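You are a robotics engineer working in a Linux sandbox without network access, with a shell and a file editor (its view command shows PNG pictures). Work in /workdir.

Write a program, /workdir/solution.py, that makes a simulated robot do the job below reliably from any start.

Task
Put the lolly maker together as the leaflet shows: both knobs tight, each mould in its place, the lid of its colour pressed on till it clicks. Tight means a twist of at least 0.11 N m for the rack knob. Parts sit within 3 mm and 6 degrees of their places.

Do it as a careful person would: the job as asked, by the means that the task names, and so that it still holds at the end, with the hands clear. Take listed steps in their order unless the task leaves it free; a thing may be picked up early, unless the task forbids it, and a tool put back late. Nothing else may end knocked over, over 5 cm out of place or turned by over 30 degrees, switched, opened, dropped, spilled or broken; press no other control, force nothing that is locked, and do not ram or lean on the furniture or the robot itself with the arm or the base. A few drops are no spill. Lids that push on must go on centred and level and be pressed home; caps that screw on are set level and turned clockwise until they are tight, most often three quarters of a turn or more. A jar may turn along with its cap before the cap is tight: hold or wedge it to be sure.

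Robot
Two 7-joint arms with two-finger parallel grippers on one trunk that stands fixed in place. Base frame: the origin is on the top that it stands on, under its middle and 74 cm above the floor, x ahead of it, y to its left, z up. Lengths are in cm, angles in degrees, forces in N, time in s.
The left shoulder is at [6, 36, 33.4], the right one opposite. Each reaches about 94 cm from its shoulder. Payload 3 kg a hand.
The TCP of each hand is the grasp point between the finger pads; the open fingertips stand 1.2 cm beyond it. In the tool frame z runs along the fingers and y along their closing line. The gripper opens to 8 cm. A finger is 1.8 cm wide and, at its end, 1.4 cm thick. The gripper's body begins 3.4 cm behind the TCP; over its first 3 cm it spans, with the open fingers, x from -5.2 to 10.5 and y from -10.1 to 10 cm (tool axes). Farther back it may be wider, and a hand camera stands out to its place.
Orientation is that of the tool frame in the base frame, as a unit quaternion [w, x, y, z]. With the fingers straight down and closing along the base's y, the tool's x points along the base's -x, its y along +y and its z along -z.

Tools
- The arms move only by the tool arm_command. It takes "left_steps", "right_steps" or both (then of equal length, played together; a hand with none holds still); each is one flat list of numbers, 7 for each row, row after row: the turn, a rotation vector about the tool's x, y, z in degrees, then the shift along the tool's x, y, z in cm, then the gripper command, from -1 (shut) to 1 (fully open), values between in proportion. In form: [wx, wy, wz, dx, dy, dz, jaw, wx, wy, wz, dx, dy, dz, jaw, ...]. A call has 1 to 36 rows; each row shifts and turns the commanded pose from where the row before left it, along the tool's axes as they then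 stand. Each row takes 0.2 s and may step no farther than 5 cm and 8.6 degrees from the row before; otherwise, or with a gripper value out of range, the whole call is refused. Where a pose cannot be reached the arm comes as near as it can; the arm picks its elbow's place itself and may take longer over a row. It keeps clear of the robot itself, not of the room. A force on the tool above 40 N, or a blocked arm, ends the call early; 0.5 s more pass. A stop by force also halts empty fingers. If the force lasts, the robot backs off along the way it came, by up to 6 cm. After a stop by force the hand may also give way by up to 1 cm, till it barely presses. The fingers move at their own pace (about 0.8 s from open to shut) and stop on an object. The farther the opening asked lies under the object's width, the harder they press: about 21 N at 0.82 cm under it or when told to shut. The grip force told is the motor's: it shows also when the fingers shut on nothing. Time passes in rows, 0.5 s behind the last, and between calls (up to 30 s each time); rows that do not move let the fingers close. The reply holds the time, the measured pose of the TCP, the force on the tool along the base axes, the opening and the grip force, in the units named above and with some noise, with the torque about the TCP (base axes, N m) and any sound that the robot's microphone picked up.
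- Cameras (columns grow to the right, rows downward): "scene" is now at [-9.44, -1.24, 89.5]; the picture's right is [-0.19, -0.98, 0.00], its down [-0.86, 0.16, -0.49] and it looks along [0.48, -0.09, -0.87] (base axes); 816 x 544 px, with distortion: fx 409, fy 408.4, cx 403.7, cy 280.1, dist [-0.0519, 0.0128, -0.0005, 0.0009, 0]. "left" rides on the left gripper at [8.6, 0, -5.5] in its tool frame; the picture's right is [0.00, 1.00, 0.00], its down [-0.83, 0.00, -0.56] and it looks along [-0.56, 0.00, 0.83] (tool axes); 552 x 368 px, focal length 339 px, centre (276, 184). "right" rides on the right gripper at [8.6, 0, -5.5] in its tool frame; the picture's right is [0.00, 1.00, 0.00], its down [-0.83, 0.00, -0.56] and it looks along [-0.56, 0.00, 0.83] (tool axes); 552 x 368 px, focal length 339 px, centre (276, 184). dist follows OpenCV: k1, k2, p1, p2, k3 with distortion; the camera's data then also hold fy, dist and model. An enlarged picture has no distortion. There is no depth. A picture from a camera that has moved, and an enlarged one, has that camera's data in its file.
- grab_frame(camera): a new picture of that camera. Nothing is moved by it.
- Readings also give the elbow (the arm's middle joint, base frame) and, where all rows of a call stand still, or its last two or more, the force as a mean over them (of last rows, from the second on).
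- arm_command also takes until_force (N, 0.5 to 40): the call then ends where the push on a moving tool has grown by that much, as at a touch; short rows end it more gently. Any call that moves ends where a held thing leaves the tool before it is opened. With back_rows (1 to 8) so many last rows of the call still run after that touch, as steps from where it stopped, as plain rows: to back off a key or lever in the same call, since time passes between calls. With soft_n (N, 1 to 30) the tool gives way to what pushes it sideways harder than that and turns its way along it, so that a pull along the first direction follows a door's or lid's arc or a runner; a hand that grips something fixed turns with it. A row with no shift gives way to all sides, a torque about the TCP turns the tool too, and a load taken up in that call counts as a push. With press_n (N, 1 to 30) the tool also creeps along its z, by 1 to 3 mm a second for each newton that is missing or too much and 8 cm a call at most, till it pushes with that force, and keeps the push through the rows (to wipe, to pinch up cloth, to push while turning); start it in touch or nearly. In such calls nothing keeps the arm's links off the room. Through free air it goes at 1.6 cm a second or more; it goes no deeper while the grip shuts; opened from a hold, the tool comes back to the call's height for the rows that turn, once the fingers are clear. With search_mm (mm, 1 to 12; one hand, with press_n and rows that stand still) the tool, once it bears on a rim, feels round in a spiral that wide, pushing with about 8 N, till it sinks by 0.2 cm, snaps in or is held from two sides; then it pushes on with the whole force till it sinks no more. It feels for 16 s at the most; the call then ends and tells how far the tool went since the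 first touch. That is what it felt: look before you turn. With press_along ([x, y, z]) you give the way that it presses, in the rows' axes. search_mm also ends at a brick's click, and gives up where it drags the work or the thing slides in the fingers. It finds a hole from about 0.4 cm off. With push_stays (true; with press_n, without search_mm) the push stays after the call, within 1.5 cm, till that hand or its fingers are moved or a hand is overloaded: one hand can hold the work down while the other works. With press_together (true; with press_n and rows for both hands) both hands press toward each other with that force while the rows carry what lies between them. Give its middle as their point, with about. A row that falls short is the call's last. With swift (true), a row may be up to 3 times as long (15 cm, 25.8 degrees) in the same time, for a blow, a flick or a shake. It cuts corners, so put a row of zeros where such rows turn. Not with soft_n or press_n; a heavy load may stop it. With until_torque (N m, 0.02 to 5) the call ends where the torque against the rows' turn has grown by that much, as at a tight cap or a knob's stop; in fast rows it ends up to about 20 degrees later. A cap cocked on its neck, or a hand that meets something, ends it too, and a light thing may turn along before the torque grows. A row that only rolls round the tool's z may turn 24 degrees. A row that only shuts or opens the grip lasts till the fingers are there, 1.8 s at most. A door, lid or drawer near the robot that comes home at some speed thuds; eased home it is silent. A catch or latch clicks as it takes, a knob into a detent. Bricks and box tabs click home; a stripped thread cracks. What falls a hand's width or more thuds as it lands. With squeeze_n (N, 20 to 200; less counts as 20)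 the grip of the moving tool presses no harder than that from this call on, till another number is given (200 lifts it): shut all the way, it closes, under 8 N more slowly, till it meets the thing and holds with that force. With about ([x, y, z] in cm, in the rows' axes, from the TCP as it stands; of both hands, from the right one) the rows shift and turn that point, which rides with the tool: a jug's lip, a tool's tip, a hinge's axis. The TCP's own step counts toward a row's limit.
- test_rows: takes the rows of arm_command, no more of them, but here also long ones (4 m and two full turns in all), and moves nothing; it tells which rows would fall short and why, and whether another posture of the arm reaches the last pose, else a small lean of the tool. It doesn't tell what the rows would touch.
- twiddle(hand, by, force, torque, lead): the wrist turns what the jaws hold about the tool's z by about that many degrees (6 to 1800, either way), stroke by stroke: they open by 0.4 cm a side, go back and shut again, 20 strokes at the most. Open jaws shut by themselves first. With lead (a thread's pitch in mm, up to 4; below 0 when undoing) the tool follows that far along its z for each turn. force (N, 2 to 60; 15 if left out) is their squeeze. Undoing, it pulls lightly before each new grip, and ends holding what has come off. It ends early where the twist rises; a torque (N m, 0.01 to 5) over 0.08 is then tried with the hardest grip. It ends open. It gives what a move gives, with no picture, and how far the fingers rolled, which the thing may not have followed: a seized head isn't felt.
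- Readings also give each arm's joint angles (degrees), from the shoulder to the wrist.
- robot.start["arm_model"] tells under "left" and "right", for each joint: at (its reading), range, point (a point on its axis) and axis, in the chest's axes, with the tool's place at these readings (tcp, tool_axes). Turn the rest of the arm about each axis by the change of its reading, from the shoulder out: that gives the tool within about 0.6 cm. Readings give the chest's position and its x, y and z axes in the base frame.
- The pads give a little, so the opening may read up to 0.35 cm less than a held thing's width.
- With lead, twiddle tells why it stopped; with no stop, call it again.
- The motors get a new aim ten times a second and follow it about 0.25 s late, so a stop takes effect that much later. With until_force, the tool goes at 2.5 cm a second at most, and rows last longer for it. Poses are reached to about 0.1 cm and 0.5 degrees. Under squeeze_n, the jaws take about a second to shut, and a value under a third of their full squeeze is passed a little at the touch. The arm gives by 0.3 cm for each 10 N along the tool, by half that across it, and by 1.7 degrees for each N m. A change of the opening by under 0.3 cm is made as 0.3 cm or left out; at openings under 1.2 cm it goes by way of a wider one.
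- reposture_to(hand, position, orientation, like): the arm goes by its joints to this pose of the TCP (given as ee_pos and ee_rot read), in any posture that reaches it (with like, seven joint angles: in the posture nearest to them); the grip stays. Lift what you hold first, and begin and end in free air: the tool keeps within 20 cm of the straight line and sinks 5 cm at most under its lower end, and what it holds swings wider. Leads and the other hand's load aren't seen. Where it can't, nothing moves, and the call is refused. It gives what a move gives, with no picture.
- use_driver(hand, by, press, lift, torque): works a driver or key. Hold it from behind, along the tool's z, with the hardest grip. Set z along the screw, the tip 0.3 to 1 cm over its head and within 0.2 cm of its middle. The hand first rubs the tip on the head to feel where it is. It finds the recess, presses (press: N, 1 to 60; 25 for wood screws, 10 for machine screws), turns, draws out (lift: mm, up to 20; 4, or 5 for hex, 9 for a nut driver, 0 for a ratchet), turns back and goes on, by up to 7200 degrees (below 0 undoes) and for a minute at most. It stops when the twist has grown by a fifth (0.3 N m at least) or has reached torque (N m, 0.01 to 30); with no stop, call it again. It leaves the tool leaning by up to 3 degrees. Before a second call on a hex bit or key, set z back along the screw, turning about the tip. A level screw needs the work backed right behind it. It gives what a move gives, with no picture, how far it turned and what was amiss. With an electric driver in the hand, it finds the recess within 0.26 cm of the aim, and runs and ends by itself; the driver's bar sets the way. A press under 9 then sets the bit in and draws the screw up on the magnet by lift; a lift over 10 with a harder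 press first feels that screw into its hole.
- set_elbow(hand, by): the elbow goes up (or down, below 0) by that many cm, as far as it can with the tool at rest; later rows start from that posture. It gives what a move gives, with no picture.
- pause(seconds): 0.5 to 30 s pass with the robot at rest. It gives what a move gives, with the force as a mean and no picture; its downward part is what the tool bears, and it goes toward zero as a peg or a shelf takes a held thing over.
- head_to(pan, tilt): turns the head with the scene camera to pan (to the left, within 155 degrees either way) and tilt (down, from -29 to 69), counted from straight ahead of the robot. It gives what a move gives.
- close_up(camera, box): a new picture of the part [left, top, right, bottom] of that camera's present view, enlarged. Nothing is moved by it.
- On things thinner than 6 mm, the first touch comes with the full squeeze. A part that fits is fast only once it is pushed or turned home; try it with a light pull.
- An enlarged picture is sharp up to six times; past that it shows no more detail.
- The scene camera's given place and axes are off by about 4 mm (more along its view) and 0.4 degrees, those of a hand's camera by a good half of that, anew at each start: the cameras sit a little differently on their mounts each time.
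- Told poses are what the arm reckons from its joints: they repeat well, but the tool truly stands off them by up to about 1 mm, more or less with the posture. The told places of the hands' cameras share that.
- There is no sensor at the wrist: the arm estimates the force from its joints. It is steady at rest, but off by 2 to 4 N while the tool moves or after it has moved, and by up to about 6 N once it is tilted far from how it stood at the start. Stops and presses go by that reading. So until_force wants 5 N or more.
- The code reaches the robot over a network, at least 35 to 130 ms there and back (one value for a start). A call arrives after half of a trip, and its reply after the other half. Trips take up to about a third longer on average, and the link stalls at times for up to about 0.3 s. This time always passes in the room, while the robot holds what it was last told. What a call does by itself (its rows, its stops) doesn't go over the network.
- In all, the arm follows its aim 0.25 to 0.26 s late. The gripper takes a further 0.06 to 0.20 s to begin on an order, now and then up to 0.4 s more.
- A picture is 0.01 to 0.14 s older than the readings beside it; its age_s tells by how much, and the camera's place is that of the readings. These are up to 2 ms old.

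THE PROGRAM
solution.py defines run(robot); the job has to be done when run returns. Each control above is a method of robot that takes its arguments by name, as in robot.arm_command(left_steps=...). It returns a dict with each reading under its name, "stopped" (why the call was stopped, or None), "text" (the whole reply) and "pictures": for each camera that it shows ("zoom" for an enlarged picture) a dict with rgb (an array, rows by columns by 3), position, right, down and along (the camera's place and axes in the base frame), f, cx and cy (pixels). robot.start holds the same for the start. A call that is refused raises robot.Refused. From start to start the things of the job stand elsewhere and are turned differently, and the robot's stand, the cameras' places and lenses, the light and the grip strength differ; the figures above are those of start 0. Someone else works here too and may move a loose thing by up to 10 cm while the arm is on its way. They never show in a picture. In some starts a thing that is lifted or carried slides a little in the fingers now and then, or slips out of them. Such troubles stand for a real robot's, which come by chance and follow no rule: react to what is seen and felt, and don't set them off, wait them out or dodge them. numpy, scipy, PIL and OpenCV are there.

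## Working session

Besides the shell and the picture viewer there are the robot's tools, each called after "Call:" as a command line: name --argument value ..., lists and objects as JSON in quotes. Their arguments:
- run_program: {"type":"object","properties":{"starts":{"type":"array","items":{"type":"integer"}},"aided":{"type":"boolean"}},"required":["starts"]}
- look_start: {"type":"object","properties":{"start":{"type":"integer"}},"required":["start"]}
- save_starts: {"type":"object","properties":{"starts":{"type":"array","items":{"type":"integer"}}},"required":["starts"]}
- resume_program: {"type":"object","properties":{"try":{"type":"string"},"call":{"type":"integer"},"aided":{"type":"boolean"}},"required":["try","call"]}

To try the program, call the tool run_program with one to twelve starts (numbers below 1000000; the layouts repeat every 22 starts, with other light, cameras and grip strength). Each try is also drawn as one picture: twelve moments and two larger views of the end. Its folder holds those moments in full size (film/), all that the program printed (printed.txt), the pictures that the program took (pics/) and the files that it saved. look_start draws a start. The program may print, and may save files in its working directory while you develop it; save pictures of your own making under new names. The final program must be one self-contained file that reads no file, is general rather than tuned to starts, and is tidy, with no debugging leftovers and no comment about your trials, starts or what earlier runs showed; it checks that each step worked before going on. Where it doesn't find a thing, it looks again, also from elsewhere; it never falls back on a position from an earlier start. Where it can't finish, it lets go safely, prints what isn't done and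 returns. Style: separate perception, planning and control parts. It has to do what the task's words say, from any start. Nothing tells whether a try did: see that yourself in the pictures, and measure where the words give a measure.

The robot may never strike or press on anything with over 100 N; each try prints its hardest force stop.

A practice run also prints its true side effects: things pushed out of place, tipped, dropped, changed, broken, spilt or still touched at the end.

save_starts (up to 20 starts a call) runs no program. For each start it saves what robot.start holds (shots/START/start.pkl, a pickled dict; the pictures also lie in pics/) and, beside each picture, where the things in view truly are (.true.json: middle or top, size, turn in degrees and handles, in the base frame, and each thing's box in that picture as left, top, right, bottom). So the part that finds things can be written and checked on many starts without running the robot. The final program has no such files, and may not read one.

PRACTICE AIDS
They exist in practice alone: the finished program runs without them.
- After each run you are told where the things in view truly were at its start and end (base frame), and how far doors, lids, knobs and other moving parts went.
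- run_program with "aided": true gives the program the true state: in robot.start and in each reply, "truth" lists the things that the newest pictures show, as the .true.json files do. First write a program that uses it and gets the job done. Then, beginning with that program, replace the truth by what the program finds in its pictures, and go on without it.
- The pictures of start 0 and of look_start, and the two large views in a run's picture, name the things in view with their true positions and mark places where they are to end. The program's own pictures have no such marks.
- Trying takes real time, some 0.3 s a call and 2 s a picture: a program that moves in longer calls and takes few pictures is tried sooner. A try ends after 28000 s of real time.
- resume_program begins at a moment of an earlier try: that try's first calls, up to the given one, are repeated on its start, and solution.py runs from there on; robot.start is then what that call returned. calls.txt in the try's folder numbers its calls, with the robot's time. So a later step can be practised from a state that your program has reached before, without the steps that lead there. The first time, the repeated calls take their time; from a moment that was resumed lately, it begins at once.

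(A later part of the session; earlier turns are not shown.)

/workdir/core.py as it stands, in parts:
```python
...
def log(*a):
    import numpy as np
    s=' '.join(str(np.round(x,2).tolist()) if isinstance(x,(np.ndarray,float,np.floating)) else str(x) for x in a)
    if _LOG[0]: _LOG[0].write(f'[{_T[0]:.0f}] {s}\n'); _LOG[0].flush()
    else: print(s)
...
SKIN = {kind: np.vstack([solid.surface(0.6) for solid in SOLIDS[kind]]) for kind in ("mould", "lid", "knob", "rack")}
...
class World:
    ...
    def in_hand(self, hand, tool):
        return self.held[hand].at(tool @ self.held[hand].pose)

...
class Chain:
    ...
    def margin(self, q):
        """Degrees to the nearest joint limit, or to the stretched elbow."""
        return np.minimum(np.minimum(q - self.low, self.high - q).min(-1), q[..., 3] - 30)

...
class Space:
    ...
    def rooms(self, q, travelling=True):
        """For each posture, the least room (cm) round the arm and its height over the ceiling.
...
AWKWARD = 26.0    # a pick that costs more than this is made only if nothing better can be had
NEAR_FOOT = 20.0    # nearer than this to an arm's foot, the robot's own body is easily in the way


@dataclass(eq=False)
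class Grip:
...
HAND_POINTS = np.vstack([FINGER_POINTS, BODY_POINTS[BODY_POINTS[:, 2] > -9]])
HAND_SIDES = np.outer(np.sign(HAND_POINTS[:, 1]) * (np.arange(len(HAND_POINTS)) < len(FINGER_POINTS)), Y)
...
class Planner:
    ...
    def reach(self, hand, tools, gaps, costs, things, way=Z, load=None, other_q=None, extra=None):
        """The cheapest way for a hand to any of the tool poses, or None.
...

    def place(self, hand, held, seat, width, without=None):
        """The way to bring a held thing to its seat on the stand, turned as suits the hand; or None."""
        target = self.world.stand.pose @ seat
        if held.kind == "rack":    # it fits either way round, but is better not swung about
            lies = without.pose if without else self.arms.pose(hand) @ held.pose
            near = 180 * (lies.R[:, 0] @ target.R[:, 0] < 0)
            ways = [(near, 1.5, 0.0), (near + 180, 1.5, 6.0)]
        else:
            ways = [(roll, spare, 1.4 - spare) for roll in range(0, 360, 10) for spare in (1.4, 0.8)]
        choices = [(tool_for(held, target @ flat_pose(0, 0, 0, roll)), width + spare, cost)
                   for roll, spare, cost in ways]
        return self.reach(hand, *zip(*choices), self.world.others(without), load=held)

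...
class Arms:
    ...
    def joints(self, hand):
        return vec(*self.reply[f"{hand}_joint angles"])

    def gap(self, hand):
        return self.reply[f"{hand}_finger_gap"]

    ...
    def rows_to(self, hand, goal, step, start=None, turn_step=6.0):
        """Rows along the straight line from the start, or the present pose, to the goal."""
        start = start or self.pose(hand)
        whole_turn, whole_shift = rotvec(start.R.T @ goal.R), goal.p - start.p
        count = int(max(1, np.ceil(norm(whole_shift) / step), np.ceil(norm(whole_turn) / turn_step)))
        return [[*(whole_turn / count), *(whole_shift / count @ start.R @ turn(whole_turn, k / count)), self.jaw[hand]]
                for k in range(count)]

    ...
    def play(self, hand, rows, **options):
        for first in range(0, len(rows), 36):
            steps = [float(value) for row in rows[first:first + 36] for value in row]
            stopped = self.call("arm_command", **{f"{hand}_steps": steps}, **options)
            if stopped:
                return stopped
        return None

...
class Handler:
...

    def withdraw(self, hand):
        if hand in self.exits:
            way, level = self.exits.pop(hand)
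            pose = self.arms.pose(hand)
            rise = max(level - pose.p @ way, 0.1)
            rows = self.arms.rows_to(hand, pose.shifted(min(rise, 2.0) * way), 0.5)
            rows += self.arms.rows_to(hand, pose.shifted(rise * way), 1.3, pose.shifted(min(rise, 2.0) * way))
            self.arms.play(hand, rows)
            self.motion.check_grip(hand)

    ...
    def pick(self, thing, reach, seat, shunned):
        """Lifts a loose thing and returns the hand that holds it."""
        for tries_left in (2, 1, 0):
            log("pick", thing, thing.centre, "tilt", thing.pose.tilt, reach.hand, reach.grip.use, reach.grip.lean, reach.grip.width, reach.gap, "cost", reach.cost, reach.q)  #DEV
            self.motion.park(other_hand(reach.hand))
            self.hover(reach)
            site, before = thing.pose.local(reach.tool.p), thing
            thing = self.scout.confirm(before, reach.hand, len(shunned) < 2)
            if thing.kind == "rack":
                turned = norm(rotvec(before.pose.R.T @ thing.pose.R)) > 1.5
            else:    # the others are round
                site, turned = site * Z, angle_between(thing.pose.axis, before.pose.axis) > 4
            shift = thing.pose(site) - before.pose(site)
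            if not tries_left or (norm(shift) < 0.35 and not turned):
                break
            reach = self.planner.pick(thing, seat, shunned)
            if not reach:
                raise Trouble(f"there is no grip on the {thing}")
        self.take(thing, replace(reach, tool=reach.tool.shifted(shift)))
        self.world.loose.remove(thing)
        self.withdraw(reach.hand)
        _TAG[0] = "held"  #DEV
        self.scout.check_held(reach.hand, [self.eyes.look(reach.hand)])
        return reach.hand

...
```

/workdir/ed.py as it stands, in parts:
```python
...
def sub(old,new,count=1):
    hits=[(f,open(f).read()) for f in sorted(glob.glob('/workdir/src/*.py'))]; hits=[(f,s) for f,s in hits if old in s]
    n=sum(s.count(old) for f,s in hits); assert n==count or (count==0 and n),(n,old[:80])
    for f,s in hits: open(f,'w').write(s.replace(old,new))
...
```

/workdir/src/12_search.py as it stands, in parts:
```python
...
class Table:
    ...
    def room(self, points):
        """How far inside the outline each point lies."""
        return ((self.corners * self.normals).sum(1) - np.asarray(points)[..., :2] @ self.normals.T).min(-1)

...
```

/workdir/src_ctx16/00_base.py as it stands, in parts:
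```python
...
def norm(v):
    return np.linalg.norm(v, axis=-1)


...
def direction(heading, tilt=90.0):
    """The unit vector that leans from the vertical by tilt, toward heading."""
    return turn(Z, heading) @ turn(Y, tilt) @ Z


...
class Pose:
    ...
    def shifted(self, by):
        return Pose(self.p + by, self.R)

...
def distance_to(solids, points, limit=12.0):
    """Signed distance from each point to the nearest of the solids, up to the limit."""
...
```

View /workdir/m306.png

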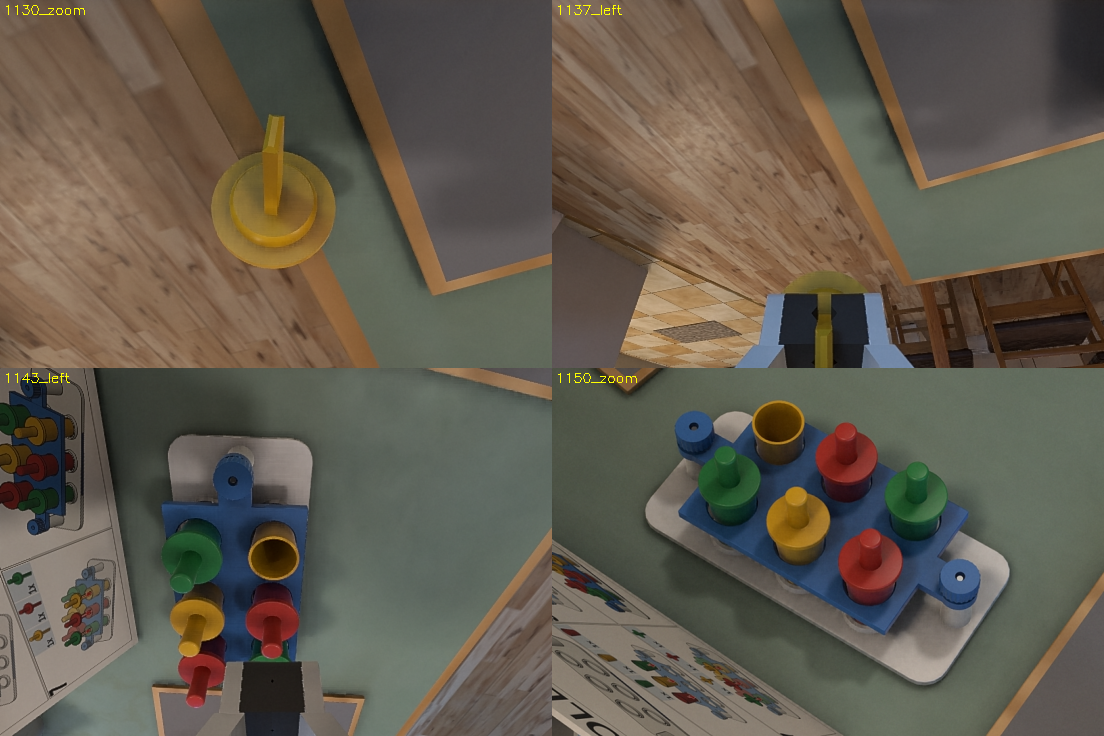

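```bash
cd /workdir; grep -n -A4 "^def direction\|^def distance_to" src/00_base.py; python - <<'EOF'
from ed import sub
sub('''NEAR_FOOT = 20.0    # nearer than this to an arm's foot, the robot's own body is easily in the way
''','''NEAR_FOOT = 20.0    # nearer than this to an arm's foot, the robot's own body is easily in the way
NEAR_EDGE = 11.0    # nearer than this to the table's edge, what is dropped may go over it
LIFT_OFF = 2.0    # a hand leaves slowly and straight for so far
''')
sub('''    def place(self, hand, held, seat, width, without=None):''','''    def inwards(self, hand, way, rise):
        """The shift away from the table's edge that a hand has room to add as it lifts its thing along the way."""
        world, tool, space = self.world, self.arms.pose(hand), self.motion.space(hand)
        thing = world.in_hand(hand, tool)
        points = np.vstack([tool(HAND_POINTS + self.arms.gap(hand) / 2 * HAND_SIDES), thing.pose(SKIN[thing.kind])])

        def cost(aside):
            return max(NEAR_EDGE - world.table.room(thing.centre + rise * way + aside), 0) + norm(aside) / 3

        def is_free(aside):
            shifts = np.linspace(LIFT_OFF * way, rise * way + aside, 12)
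            if distance_to(space.solids, points + shifts[:, None], 1.5).min() < 1.2:
                return False
            q, solved = space.chain.shifted(np.tile(self.arms.joints(hand), (len(shifts), 1)), shifts)
            return (solved.all() and space.chain.margin(q).min() > 5 and space.rooms(q, False).min() > 1.5
                    and space.rooms(q[-1:]).min() > 1.5)

        asides = [length * direction(heading) for length in (0, 4, 7, 10) for heading in range(0, 360, 30)]
        return next(aside for aside in sorted(asides, key=cost) if not aside.any() or is_free(aside))

    def place(self, hand, held, seat, width, without=None):''')
sub('''    def withdraw(self, hand):
        if hand in self.exits:
            way, level = self.exits.pop(hand)
            pose = self.arms.pose(hand)
            rise = max(level - pose.p @ way, 0.1)
            rows = self.arms.rows_to(hand, pose.shifted(min(rise, 2.0) * way), 0.5)
            rows += self.arms.rows_to(hand, pose.shifted(rise * way), 1.3, pose.shifted(min(rise, 2.0) * way))
            self.arms.play(hand, rows)
''','''    def withdraw(self, hand, inwards=False):
        """Takes a hand out the way it came or, if asked, slanting away from the table's edge."""
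        if hand in self.exits:
            way, level = self.exits.pop(hand)
            pose = self.arms.pose(hand)
            rise = max(level - pose.p @ way, 0.1)
            aside = self.planner.inwards(hand, way, rise) if inwards else 0
            if inwards: log("  lift", self.world.table.room(pose.p), "->", self.world.table.room(pose.p + rise * way + aside), aside, rise)  #DEV
            off, out = pose.shifted(min(rise, LIFT_OFF) * way), pose.shifted(rise * way + aside)
            self.arms.play(hand, self.arms.rows_to(hand, off, 0.5) + self.arms.rows_to(hand, out, 1.3, off))
''')
sub('''        self.world.loose.remove(thing)
        self.withdraw(reach.hand)
''','''        self.world.loose.remove(thing)
        self.withdraw(reach.hand, inwards=True)
''')
EOF
./build.py >/dev/null; cat d0.py
(OMP_NUM_THREADS=1 timeout 560 python -u m1.py d0.py 17 7 > mA.txt 2>&1 & OMP_NUM_THREADS=1 timeout 560 python -u m1.py d0.py 20 8 > mB.txt 2>&1; wait); cat mA.txt mB.txt | cut -c1-200; for n in 17 7 20 8; do echo == $n; grep -h " lift " mk/$n/log.txt | awk '$3<11' | cut -c1-100; done
```

```text
61:def direction(heading, tilt=90.0):
62-    """The unit vector that leans from the vertical by tilt, toward heading."""
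63-    return turn(Z, heading) @ turn(Y, tilt) @ Z
64-
65-
--
186:def distance_to(solids, points, limit=12.0):
187-    """Signed distance from each point to the nearest of the solids, up to the limit."""
188-    flat = np.reshape(points, (-1, 3))
189-    best, low, high = np.full(len(flat), float(limit)), flat.min(0), flat.max(0)
190-    x, y, z = flat.T.copy()

The lolly maker is put together.
17 sim 1097 real 183 clicked 6 knobs [2000, 2000]
The lolly maker is put together.
7 sim 1133 real 188 clicked 6 knobs [2000, 2000]
[768] SIM collision red mould tray -0.15 [29.51, -39.59, 6.35]
The lolly maker is put together.
20 sim 1029 real 178 clicked 6 knobs [2000, 2000]
The lolly maker is put together.
8 sim 1049 real 196 clicked 6 knobs [2000, 2000]
== 17
[230]   lift 3.12 -> 12.78 [-8.66, 5.0, 0.0] 12.24
[596]   lift 2.12 -> 2.12 [0.0, 0.0, 0.0] 7.99
[707]   lift 10.08 -> 10.08 [0.0, 0.0, 0.0] 7.19
[764]   lift 6.74 -> 13.5 [-3.5, 6.06, 0.0] 12.2
[1023]   lift 3.55 -> 3.55 [0.0, 0.0, 0.0] 10.32
== 7
[260]   lift 4.49 -> 11.25 [-3.5, 6.06, 0.0] 12.24
[447]   lift 5.06 -> 11.82 [-3.5, 6.06, 0.0] 12.04
[695]   lift 7.43 -> 7.43 [0.0, 0.0, 0.0] 7.99
[724]   lift 8.91 -> 3.28 [0.0, 0.0, 0.0] 14.69
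[768]   lift 5.0 -> 5.0 [0.0, 0.0, 0.0] 7.86
[807]   lift 2.72 -> 2.72 [0.0, 0.0, 0.0] 12.19
[959]   lift 10.8 -> 10.8 [0.0, 0.0, 0.0] 12.41
== 20
[246]   lift 5.09 -> 11.85 [-3.5, 6.06, 0.0] 12.14
[431]   lift 3.29 -> 3.29 [0.0, 0.0, 0.0] 11.83
[613]   lift 2.79 -> 2.79 [0.0, 0.0, 0.0] 7.99
[639]   lift 8.31 -> 8.31 [0.0, 0.0, 0.0] 7.99
[895]   lift 10.44 -> 10.44 [0.0, 0.0, 0.0] 11.05
== 8
[238]   lift 6.5 -> 10.36 [-2.0, 3.46, 0.0] 11.44
[419]   lift 7.43 -> 11.29 [-2.0, 3.46, 0.0] 11.26
[640]   lift 5.41 -> 5.41 [0.0, 0.0, 0.0] 7.99
[665]   lift 9.66 -> 9.66 [0.0, 0.0, 0.0] 7.99
[697]   lift 4.5 -> 4.5 [0.0, 0.0, 0.0] 7.99
[985]   lift 2.44 -> 2.44 [0.0, 0.0, 0.0] 10.29
```

```bash
cd /workdir && wc -l src/* solution.py && grep -n "inwards\|NEAR_EDGE\|LIFT_OFF" -r src/
```

```text
   221 src/00_base.py
    76 src/05_things.py
   336 src/10_views.py
   496 src/12_search.py
    54 src/15_world.py
   262 src/20_kin.py
   387 src/25_grips.py
   124 src/30_control.py
    64 src/32_motion.py
    41 src/35_eyes.py
   296 src/40_scout.py
   383 src/45_handler.py
   195 src/50_job.py
  2857 solution.py
  5792 total
src/45_handler.py:54:    def withdraw(self, hand, inwards=False):
src/45_handler.py:60:            aside = self.planner.inwards(hand, way, rise) if inwards else 0
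src/45_handler.py:61:            if inwards: log("  lift", self.world.table.room(pose.p), "->", self.world.table.room(pose.p + rise * way + aside), aside, rise)  #DEV
src/45_handler.py:62:            off, out = pose.shifted(min(rise, LIFT_OFF) * way), pose.shifted(rise * way + aside)
src/45_handler.py:118:        self.withdraw(reach.hand, inwards=True)
src/25_grips.py:12:NEAR_EDGE = 11.0    # nearer than this to the table's edge, what is dropped may go over it
src/25_grips.py:13:LIFT_OFF = 2.0    # a hand leaves slowly and straight for so far
src/25_grips.py:249:    def inwards(self, hand, way, rise):
src/25_grips.py:256:            return max(NEAR_EDGE - world.table.room(thing.centre + rise * way + aside), 0) + norm(aside) / 3
src/25_grips.py:259:            shifts = np.linspace(LIFT_OFF * way, rise * way + aside, 12)
```

```bash
cd /workdir && cat src/25_grips.py
```

```text
# ======================================================================
# Planning: grips and ways to them
# ======================================================================

# What a grip is good for: putting the thing in its place, passing it to the other hand, or only moving it.
PLACE, PASS, MOVE = "place", "pass", "move"
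DETOUR = {PLACE: 2.0, PASS: 6.0, MOVE: 14.0}
AWKWARD = 26.0    # a pick that costs more than this is made only if nothing better can be had
NEAR_FOOT = 20.0    # nearer than this to an arm's foot, the robot's own body is easily in the way
NEAR_EDGE = 11.0    # nearer than this to the table's edge, what is dropped may go over it
LIFT_OFF = 2.0    # a hand leaves slowly and straight for so far


@dataclass(eq=False)
class Grip:
    """A way to hold a thing."""
    use: str
    tool: Pose      # in the thing's frame
    width: float
    gap: float      # the opening on the way there
    cost: float
    lean: float = 0.0
    skew: Pose = HOME    # how far the hand comes askew; the pads square the thing up as they close

    @property
    def holds(self):
        """The thing's pose in the closed hand."""
        return self.skew @ self.tool.inverse()


def grips_across(use, site, width, leans, spares, backs=(0.0,), cost=0.0, per_degree=0.0):
    """Grips that close across a thing's axis, at the height site(lean), from all round."""
    return [Grip(use, Pose((0, 0, site(lean)), pointing_down(roll, lean)) @ Pose((0, 0, -back)), width, width + spare,
                 cost + abs(lean) / 14 * (use == PLACE) + (abs(lean) - leans[0]) * per_degree
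                 + spares[0] - spare + 2.5 * back, lean)
            for lean in sorted({*leans, *(-lean for lean in leans)})
            for roll in range(0, 360, 15) for spare in spares for back in backs]


def tips_at(height):
    """The site at which the lowest corner of a leaning finger comes down to the height."""
    return lambda lean: height + FINGERTIP * np.cos(np.radians(lean)) + 0.9 * abs(np.sin(np.radians(lean)))


def grips_along(radius, z, width, gaps, nods=(0,), twists=(0,), cost=1.0):
    """Grips that close along a thing's axis, for a thing that lies in a narrow place."""
    grips = []
    for roll, side, gap, nod, twist in itertools.product(range(0, 360, 15), (-90, 90), gaps, nods, twists):
        square = Pose(direction(roll) * radius + z * Z, turn(Z, roll) @ turn(Y, -90) @ turn(Z, side))
        skew = Pose(R=turn(X, nod) @ turn(Z, twist))
        extra = (abs(nod) + abs(twist)) / 20 + gaps[0] - gap
        grips.append(Grip(MOVE, square @ skew, width, gap, cost + extra, skew=skew))
    return grips


def grips_askew(grips):
    """The same grips, turned round the upright of a thing that lies on its side, for where nothing else has room."""
    askew = []
    for grip, angle in itertools.product(grips, (-44, -32, -20, 20, 32, 44)):
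        skew = Pose(R=turn(unit(grip.tool.axis * (1, 1, 0)) @ grip.tool.R, angle))
        askew.append(replace(grip, tool=grip.tool @ skew, skew=skew, gap=grip.gap + abs(angle) / 15,
                             cost=grip.cost + abs(angle) / 10))
    return askew


SIDEWAYS = (85, 100, 115, 130, 145, 160)
GRIPS = {
    "rack": [Grip(PLACE, Pose((x, y, z), pointing_down(yaw, lean)), 2.68, 4.2,
                  abs(lean) / 7 + (yaw * y < 0) + 12 * (z - 0.9), lean)
             for x in (-2.8, 2.8) for y in (-2.9, 2.9) for yaw in (-90, 90) for lean in (0, -10, 10, -20, 20)
             for z in (0.9, 1.4, 1.6)],
    "knob": [*grips_across(PLACE, tips_at(0.25), KNOB_WIDTH, (0, 8, 16, 26, 36, 48), (2.2, 1.2), (0.0, 0.3)),
             # To turn a fallen knob up, the hand leans one way to take it and the other way to set it down.
             *grips_across(MOVE, lambda lean: 0.9, KNOB_WIDTH, (45, 60, 75, 90), (2.2, 1.2), (0.3, 0.6, 0.9),
                           per_degree=0.15),
             *grips_across(MOVE, lambda lean: KNOB_HEIGHT - tips_at(0.25)(180 - lean), KNOB_WIDTH, (135, 150, 180),
                           (2.2, 1.2), (0.0, 0.3), per_degree=0.15)],
    "mould": [*grips_across(PLACE, tips_at(4.5), 3.35, (0, 10, 20, 32), (2.0, 1.1)),
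              *grips_across(PLACE, lambda lean: 5.6, 3.35, (45, 58), (2.0, 1.1), (0.0, 0.3), 4.0),
              *grips_across(PASS, lambda lean: 1.7, 2.8, SIDEWAYS, (2.2, 1.2), (0.1, 0.45)),
              *grips_across(MOVE, lambda lean: 4.0, 3.1, (45, 58, 72, 85), (2.2, 1.2), (0.0, 0.4)),
              *grips_askew(grips_across(MOVE, lambda lean: 1.8, 3.1, (115, 130), (1.2,), (0.3, 0.6))),
              *grips_askew(grips_across(MOVE, lambda lean: 1.8, 3.1, (135,), (1.2,), (1.0,), 6.0)),
              *grips_askew(grips_across(MOVE, lambda lean: 4.4, 3.5, (45, 60), (1.2,), (0.6,))),
              *grips_along(1.45, MOULD_HEIGHT / 2, MOULD_HEIGHT, (8.0,))],
    "lid": [*grips_across(PLACE, tips_at(0.95), HANDLE_WIDTH, (0, 10, 20, 32), (2.2, 1.2)),
            *grips_across(PASS, lambda lean: -3.2, 0.5, SIDEWAYS, (2.4, 1.4)),
            *grips_across(PASS, lambda lean: -4.2, 0.5, SIDEWAYS, (2.4, 1.4), (0.0, 0.5), 1.0),
            *grips_across(PASS, lambda lean: -2.3, 0.5, SIDEWAYS[:4], (2.4, 1.4), (0.0, 0.6), 1.0),
            *grips_across(PASS, lambda lean: -0.15, 4.2, SIDEWAYS[:3], (1.6, 1.0), cost=4.0),
            *grips_across(MOVE, lambda lean: 2.4, HANDLE_WIDTH, (45, 60, 75, 90, 105), (2.0, 1.0), (0.0, 0.5)),
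            *grips_along(2.2, -0.1, 1.0, (3.0, 2.4), (0, -12, 12, -24, 24), (0, -20, 20)),
            *grips_along(2.65, -0.05, 0.7, (2.8,), (0, -12, 12, -20, 20), (0, -20, 20), 3.0)],
}
FINGER_POINTS = np.vstack([box.surface(0.7) for box in finger_boxes(1e-3)])
BODY_POINTS = np.vstack([box.surface(1.3) for box in HAND_BODY])
HAND_POINTS = np.vstack([FINGER_POINTS, BODY_POINTS[BODY_POINTS[:, 2] > -9]])
HAND_SIDES = np.outer(np.sign(HAND_POINTS[:, 1]) * (np.arange(len(HAND_POINTS)) < len(FINGER_POINTS)), Y)


def squeeze_cost(tools, gaps, way, solids, floors):
    """What it costs that the open hand passes near things on its way to each pose; infinite if it would touch."""
    points = np.array([tool(HAND_POINTS + gap / 2 * HAND_SIDES) for tool, gap in zip(tools, gaps)])
    room = np.where(points[..., 2].min(1) > 0.08, 1.0, 0.0)
    for back in (0, 0.7, 1.5, 2.5, 4, 6):
        alive = np.flatnonzero(room > 0.15)
        if len(alive):
            passing = points[alive] + back * way
            room[alive] = (np.minimum(room[alive], distance_to(solids, passing, 1.0).min(1))
                           * (distance_to(floors, passing, 0.5).min(1) > 0.08))
    return np.where(room > 0.15, 1.2 / np.maximum(room, 0.1) - 1.2, np.inf)


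def tool_for(held, target):
    """The tool pose that puts a held thing at the target, or a little over it if the fingers would meet the rack."""
    tool = target @ held.pose.inverse()
    lack = RACK_TOP + 0.2 - tool(FINGER_POINTS)[:, 2].min()
    return tool if held.kind == "rack" else tool.shifted(np.clip(lack, 0, 0.7) * Z)


@dataclass
class Reach:
    """How one hand gets to a pose: it travels to the posture q and goes straight on from there."""
    hand: str
    index: int
    tool: Pose
    gap: float
    way: np.ndarray
    q: np.ndarray
    cost: float
    grip: Grip = None


def cheapest(choices):
    return min((choice for choice in choices if choice), key=lambda choice: choice.cost, default=None)


class Planner:
    """Chooses grips, and poses for putting things down and for passing them from hand to hand."""

    def __init__(self, motion):
        self.motion, self.world, self.arms = motion, motion.world, motion.arms

    def from_feet(self, points):
        """How far the points lie from the nearer of the two arms' feet."""
        return np.min([norm((points - chain.shoulder)[..., :2]) for chain in self.arms.chains.values()], 0)

    def reach(self, hand, tools, gaps, costs, things, way=Z, load=None, other_q=None, extra=None):
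        """The cheapest way for a hand to any of the tool poses, or None.

        The hand comes against the direction way, with the load if there is one. The other arm is
        parked, or stands at other_q; extra(reach) gives any further cost of a way.
        """
        floors = [thing for thing in things if thing.kind == "tray" or (thing.kind == "rack" and thing.fast)]
        solids, floors = solids_of(thing for thing in things if thing not in floors), solids_of(floors)
        solids += self.world.keep_out()
        if other_q is not None:
            other = other_hand(hand)
            solids += hand_boxes(self.arms.chains[other].pose(other_q), self.arms.gap(other))
        space = self.motion.space(hand, Motion.PARKED if other_q is None else other_q, load)
        costs = np.array(costs, float)
        for batch in np.array_split(np.arange(len(tools)), len(tools) // 200 + 1) if len(tools) else ():
            costs[batch] += squeeze_cost([tools[k] for k in batch], np.take(gaps, batch), way, solids, floors)
        order, best = [k for k in np.argsort(costs, kind="stable") if np.isfinite(costs[k])], None
        while order and not (best and best.cost < costs[order[0]] + 2.5):
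            batch, order = order[:40], order[40:]
            index, q, effort = space.postures([tools[k] for k in batch], self.arms.joints(hand), travelling=False)
            if not len(q):
                continue
            index, (hover, cramp) = np.take(batch, index), self._hover(space, q, way)
            for cost, k, q in sorted(zip(costs[index] + effort + cramp, index, hover), key=lambda entry: entry[0]):
                if cost >= (best.cost if best else np.inf):
                    break
                reach = Reach(hand, k, tools[k], gaps[k], way, q, cost)
                reach.cost += extra(reach) if extra else 0.0
                best = cheapest([best, np.isfinite(reach.cost) and reach])
        return best

    @staticmethod
    def _hover(space, q, way):
        """Backs each posture away until the arm has room to travel, or as far as it can; and what that costs."""
        hover, cost = q.copy(), np.full(len(q), np.inf)
        lack, follows = np.full(len(q), 5.0), np.ones(len(q), bool)
        for _ in range(7):
            q, solved = space.chain.shifted(q, np.minimum(lack, 5)[:, None] * way)
            (room, height), margin = space.rooms(q), space.chain.margin(q)
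            follows &= solved & (space.rooms(q, travelling=False)[0] > 1.0)
            lack = np.maximum(2.5 - np.minimum(room, height), 0)
            now = np.where(follows & (room > 1.2) & (margin > 2.5), lack + 8 / (margin + 1) + space.shunning(q), np.inf)
            hover[now < cost], cost = q[now < cost], np.minimum(now, cost)
            if (lack * follows).max() < 0.3:
                break
        return hover, cost

    def pick(self, thing, seat=None, shunned=()):
        """The way to the best grip on a loose thing that is to go to the seat, or just elsewhere; or None."""
        frame = thing.pose if thing.kind == "rack" else axis_pose(thing.pose.p, thing.pose.axis)
        grips = [grip for grip in GRIPS[thing.kind] if (frame.R @ grip.tool.axis)[2] < -0.62]
        tools = [frame @ grip.tool for grip in grips]
        costs = [grip.cost + DETOUR[grip.use] + (grip.use != PLACE) * angle_between(tool.axis, -Z) / 15
                 + 4 * abs(tool.R[2, 1]) + 3 * sum(norm(tool.R - old.R).max() < 0.4 for old in shunned)
                 for grip, tool in zip(grips, tools)]
        things = self.world.others(thing) + [thing] * (thing.kind != "rack")
        placings = {}

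        @cache
        def is_out_of_reach(hand, index):
            return self.from_feet(tools[index].p) < NEAR_FOOT and self.arms.would_meet_itself(hand, tools[index])

        def further_cost(reach):
            return np.inf if is_out_of_reach(reach.hand, reach.index) else placing_cost(reach.hand, grips[reach.index])

        def placing_cost(hand, grip):
            if grip.use != PLACE or not grip.lean or seat is None:
                return 0.0
            key = hand, grip if thing.kind == "rack" else grip.lean
            if key not in placings:
                placings[key] = self.place(hand, thing.at(grip.holds), seat, grip.width, without=thing)
            return min(placings[key].cost - DETOUR[PLACE] if placings[key] else np.inf, DETOUR[MOVE])

        def along(way):
            swept = thing.pose(SKIN[thing.kind]) + np.arange(9)[:, None, None] * way
            room = distance_to(solids_of(self.world.others(thing)), swept, 0.3).min(1)
            cost = (8 * (room.min() < room[0] - 0.3)
                    + 2 * (way[2] < 1) * max(9 - self.world.table.room(thing.centre + 12 * way), 3))
            return cheapest(self.reach(hand, tools, [grip.gap for grip in grips], np.add(costs, cost), things, way,
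                                       extra=further_cost) for hand in HANDS)

        best = along(Z)
        if not best or best.cost > AWKWARD:
            best = cheapest([best, *(along(direction(heading, 35)) for heading in range(0, 360, 60))])
        return best and replace(best, grip=grips[best.index])

    def in_the_way(self, thing, limit):
        """The loose things that bar the grip which would serve if the thing lay alone, if it costs under the limit."""
        alone = copy.copy(self.motion)
        alone.world = copy.copy(self.world)
        alone.world.loose = [thing]
        reach = Planner(alone).pick(thing)
        if not reach or reach.cost > limit:
            return []
        swept = [box for back in (0, 3, 6) for box in hand_boxes(reach.tool.shifted(back * reach.way), reach.gap)]
        rooms = {other: distance_to(swept, other.pose(SKIN[other.kind])).min()
                 for other in self.world.loose if other is not thing}
        return [other for other, room in rooms.items() if room < np.clip(min(rooms.values()) + 0.1, 0.2, 5)]

    def inwards(self, hand, way, rise):
        """The shift away from the table's edge that a hand has room to add as it lifts its thing along the way."""
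        world, tool, space = self.world, self.arms.pose(hand), self.motion.space(hand)
        thing = world.in_hand(hand, tool)
        points = np.vstack([tool(HAND_POINTS + self.arms.gap(hand) / 2 * HAND_SIDES), thing.pose(SKIN[thing.kind])])

        def cost(aside):
            return max(NEAR_EDGE - world.table.room(thing.centre + rise * way + aside), 0) + norm(aside) / 3

        def is_free(aside):
            shifts = np.linspace(LIFT_OFF * way, rise * way + aside, 12)
            if distance_to(space.solids, points + shifts[:, None], 1.5).min() < 1.2:
                return False
            q, solved = space.chain.shifted(np.tile(self.arms.joints(hand), (len(shifts), 1)), shifts)
            return (solved.all() and space.chain.margin(q).min() > 5 and space.rooms(q, False).min() > 1.5
                    and space.rooms(q[-1:]).min() > 1.5)

        asides = [length * direction(heading) for length in (0, 4, 7, 10) for heading in range(0, 360, 30)]
        return next(aside for aside in sorted(asides, key=cost) if not aside.any() or is_free(aside))

    def place(self, hand, held, seat, width, without=None):
        """The way to bring a held thing to its seat on the stand, turned as suits the hand; or None."""
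        target = self.world.stand.pose @ seat
        if held.kind == "rack":    # it fits either way round, but is better not swung about
            lies = without.pose if without else self.arms.pose(hand) @ held.pose
            near = 180 * (lies.R[:, 0] @ target.R[:, 0] < 0)
            ways = [(near, 1.5, 0.0), (near + 180, 1.5, 6.0)]
        else:
            ways = [(roll, spare, 1.4 - spare) for roll in range(0, 360, 10) for spare in (1.4, 0.8)]
        choices = [(tool_for(held, target @ flat_pose(0, 0, 0, roll)), width + spare, cost)
                   for roll, spare, cost in ways]
        return self.reach(hand, *zip(*choices), self.world.others(without), load=held)

    def free_spots(self, radius, solids):
        """The spots on the table or a tray that leave room for this radius; the handiest first, with costs."""
        world = self.world
        spots = world.table.grid(3, 8)
        inside = np.max([np.full(len(spots), -99.0)] + [(TRAY_HALF - np.abs(tray.pose.local(spots)[:, :2])).min(1)
                                                        for tray in world.fixtures if tray.kind == "tray"], 0)
        spots[:, 2] = TRAY_TOP * (inside > 0)
        low, high = (distance_to(solids, spots + z * Z, 20) for z in (0.5, 7))
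        from_feet = self.from_feet(spots)
        costs = ((np.maximum(radius + 6 - low, 0) + np.maximum(13 - high, 0)) / 2 + 5 * (inside > 0)
                 + norm(spots - world.stand.pose.p) / 12 + np.maximum(30 - np.minimum(norm(spots), from_feet), 0) / 3)
        free = [k for k in np.argsort(costs) if low[k] > radius + 1.5 and abs(inside[k]) > radius + 1
                and spots[k, 0] > 12 and from_feet[k] > NEAR_FOOT]
        return spots[free], costs[free]

    @staticmethod
    def stances(held):
        """The tool's turns, with their costs, that put a held thing down upright or else level."""
        axis = held.pose.axis
        if held.kind == "knob":    # it drops onto the nearest of its faces and its side
            rots = [pointing_down(0, pitch) for pitch in range(-50, 51, 5)]
            tilts = [angle_between(rot @ axis, Z) for rot in rots]
            rots = [(rot, abs((tilt + 45) % 90 - 45) / 5 + 10 * round(tilt / 90)) for rot, tilt in zip(rots, tilts)
                    if tilt < 42 or abs((tilt + 45) % 90 - 45) < 22]
        else:
            rots = [(pointing_down(0) @ righting, cost) for righting, cost in (
                (swing(axis, -Z), 7 * (held.kind == "lid")), (np.eye(3), 4),
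                (swing(axis, axis * (1, 1, 0)), 1 if held.kind == "mould" else 9))]
        return [(turn(Z, yaw) @ rot, cost) for yaw in range(0, 360, 45) for rot, cost in rots if rot[2, 2] < -0.5]

    def set_down(self, hand, held, width):
        """The way to put a held thing on a free spot, or None."""
        things, skin = self.world.others(), held.pose(SKIN[held.kind])
        solids = solids_of(thing for thing in things if thing.kind != "tray") + MAST + self.world.keep_out()

        def resting(rot):
            lowest = min((skin @ rot[2]).min(), (FINGER_POINTS @ rot[2]).min() - 0.2)
            return Pose(-(rot @ held.centre) * (1, 1, 0) - lowest * Z, rot)

        poses = [(resting(rot), cost) for rot, cost in self.stances(held)]
        spots, costs = self.free_spots(min(norm(skin - held.centre).max(), 6.0), solids)
        for first in range(0, len(spots), 24):
            choices = [(pose.shifted(spots[k]), width + 1.5, costs[k] + cost)
                       for k in range(len(spots))[first:first + 24:2] for pose, cost in poses
                       if distance_to(solids, pose(skin[::5]) + spots[k], 2).min() > 1]
            reach = choices and self.reach(hand, *zip(*choices), things, load=held)
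            if reach:
                return reach
        return None

    def take_over(self, giver, giver_q):
        """The way for the other hand to take what the giver holds, or None."""
        held = self.world.held[giver]
        thing = held.at(self.arms.chains[giver].pose(giver_q) @ held.pose)
        grips = [grip for grip in GRIPS[thing.kind] if grip.use == PLACE and not grip.lean]
        choices = [(thing.pose @ grip.tool, grip.gap, grip.cost) for grip in grips]
        best = self.reach(other_hand(giver), *zip(*choices), self.world.others() + [thing], thing.pose.axis,
                          other_q=giver_q)
        return best and replace(best, grip=grips[best.index])

    def meeting(self, giver):
        """The posture in which the giver offers its thing to the other hand, or None."""
        world, chains, held = self.world, self.arms.chains, self.world.held[giver]
        across = unit(chains[other_hand(giver)].shoulder - chains[giver].shoulder)
        middle = (chains["left"].shoulder + chains["right"].shoulder) / 2 * (1, 1, 0)
        tools, costs = [], []
        for ahead, aside, height, yaw, pitch in itertools.product((38, 46), (-5, 5), (7, 11, 16), range(0, 360, 30),
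                                                                  (*range(-80, 81, 20), -90, 90)):
            rot = pointing_down(yaw, pitch)
            axis, place = rot @ held.pose.axis, middle + vec(ahead, aside, world.ceiling + height)
            if axis[2] > -0.1 and axis @ across > 0.6 * norm(axis[:2]):
                tools.append(Pose(place - rot @ held.centre, rot))
                costs.append(height / 5 + (abs(pitch) / 60) ** 2 + (angle_between(axis, Z) / 60) ** 2 - axis @ across
                             + max(12 - world.table.room(place), 0) / 4)
        if not tools:
            return None
        order, offers = np.argsort(costs)[:160], []
        for cost, q in self.motion.choices(giver, [tools[k] for k in order], np.take(costs, order))[:30]:
            found = len(offers) < 5 and self.take_over(giver, q)
            if found:
                offers.append((cost + found.cost, q))
        return min(offers, key=lambda offer: offer[0])[1] if offers else None

    def at_stand(self, hand, at, yaws, gap, **options):
        """The way for an empty hand, fingers down, to a point of the stand."""
        tools = [self.world.stand.pose @ Pose(at, pointing_down(yaw)) for yaw in yaws]
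        return self.reach(hand, tools, [gap] * len(tools), [0.0] * len(tools), self.world.others(), **options)

    def to_knob(self, hand, at, holder_q):
        """The way for a hand to a knob, with room for its wrist to roll, while the other arm holds the stand."""
        chain = self.arms.chains[hand]
        middle = (chain.low[6] + chain.high[6]) / 2
        return self.at_stand(hand, at, range(0, 360, 60), 4.4, other_q=holder_q,
                             extra=lambda reach: (abs(reach.q[6] - middle) / 60) ** 2)

    def to_hold(self, lug, at):
        """The way for one hand to hold the stand by a lug, such that the other can get to the knob; or None."""
        def knob_cost(hold):
            chain = self.arms.chains[hold.hand]
            holding = chain.shifted(hold.q, hold.tool.p - chain.pose(hold.q).p)[0][0]
            reach = self.to_knob(other_hand(hold.hand), at, holding)
            return reach.cost if reach else np.inf

        choices = [(self.world.stand.pose @ Pose(lug, pointing_down(180 * (lug[0] > 0), -lean)), 4.2, lean / 8)
                   for lean in (0, 12, 24)]
        return cheapest(self.reach(hand, *zip(*choices), self.world.others(), extra=knob_cost) for hand in HANDS)
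```

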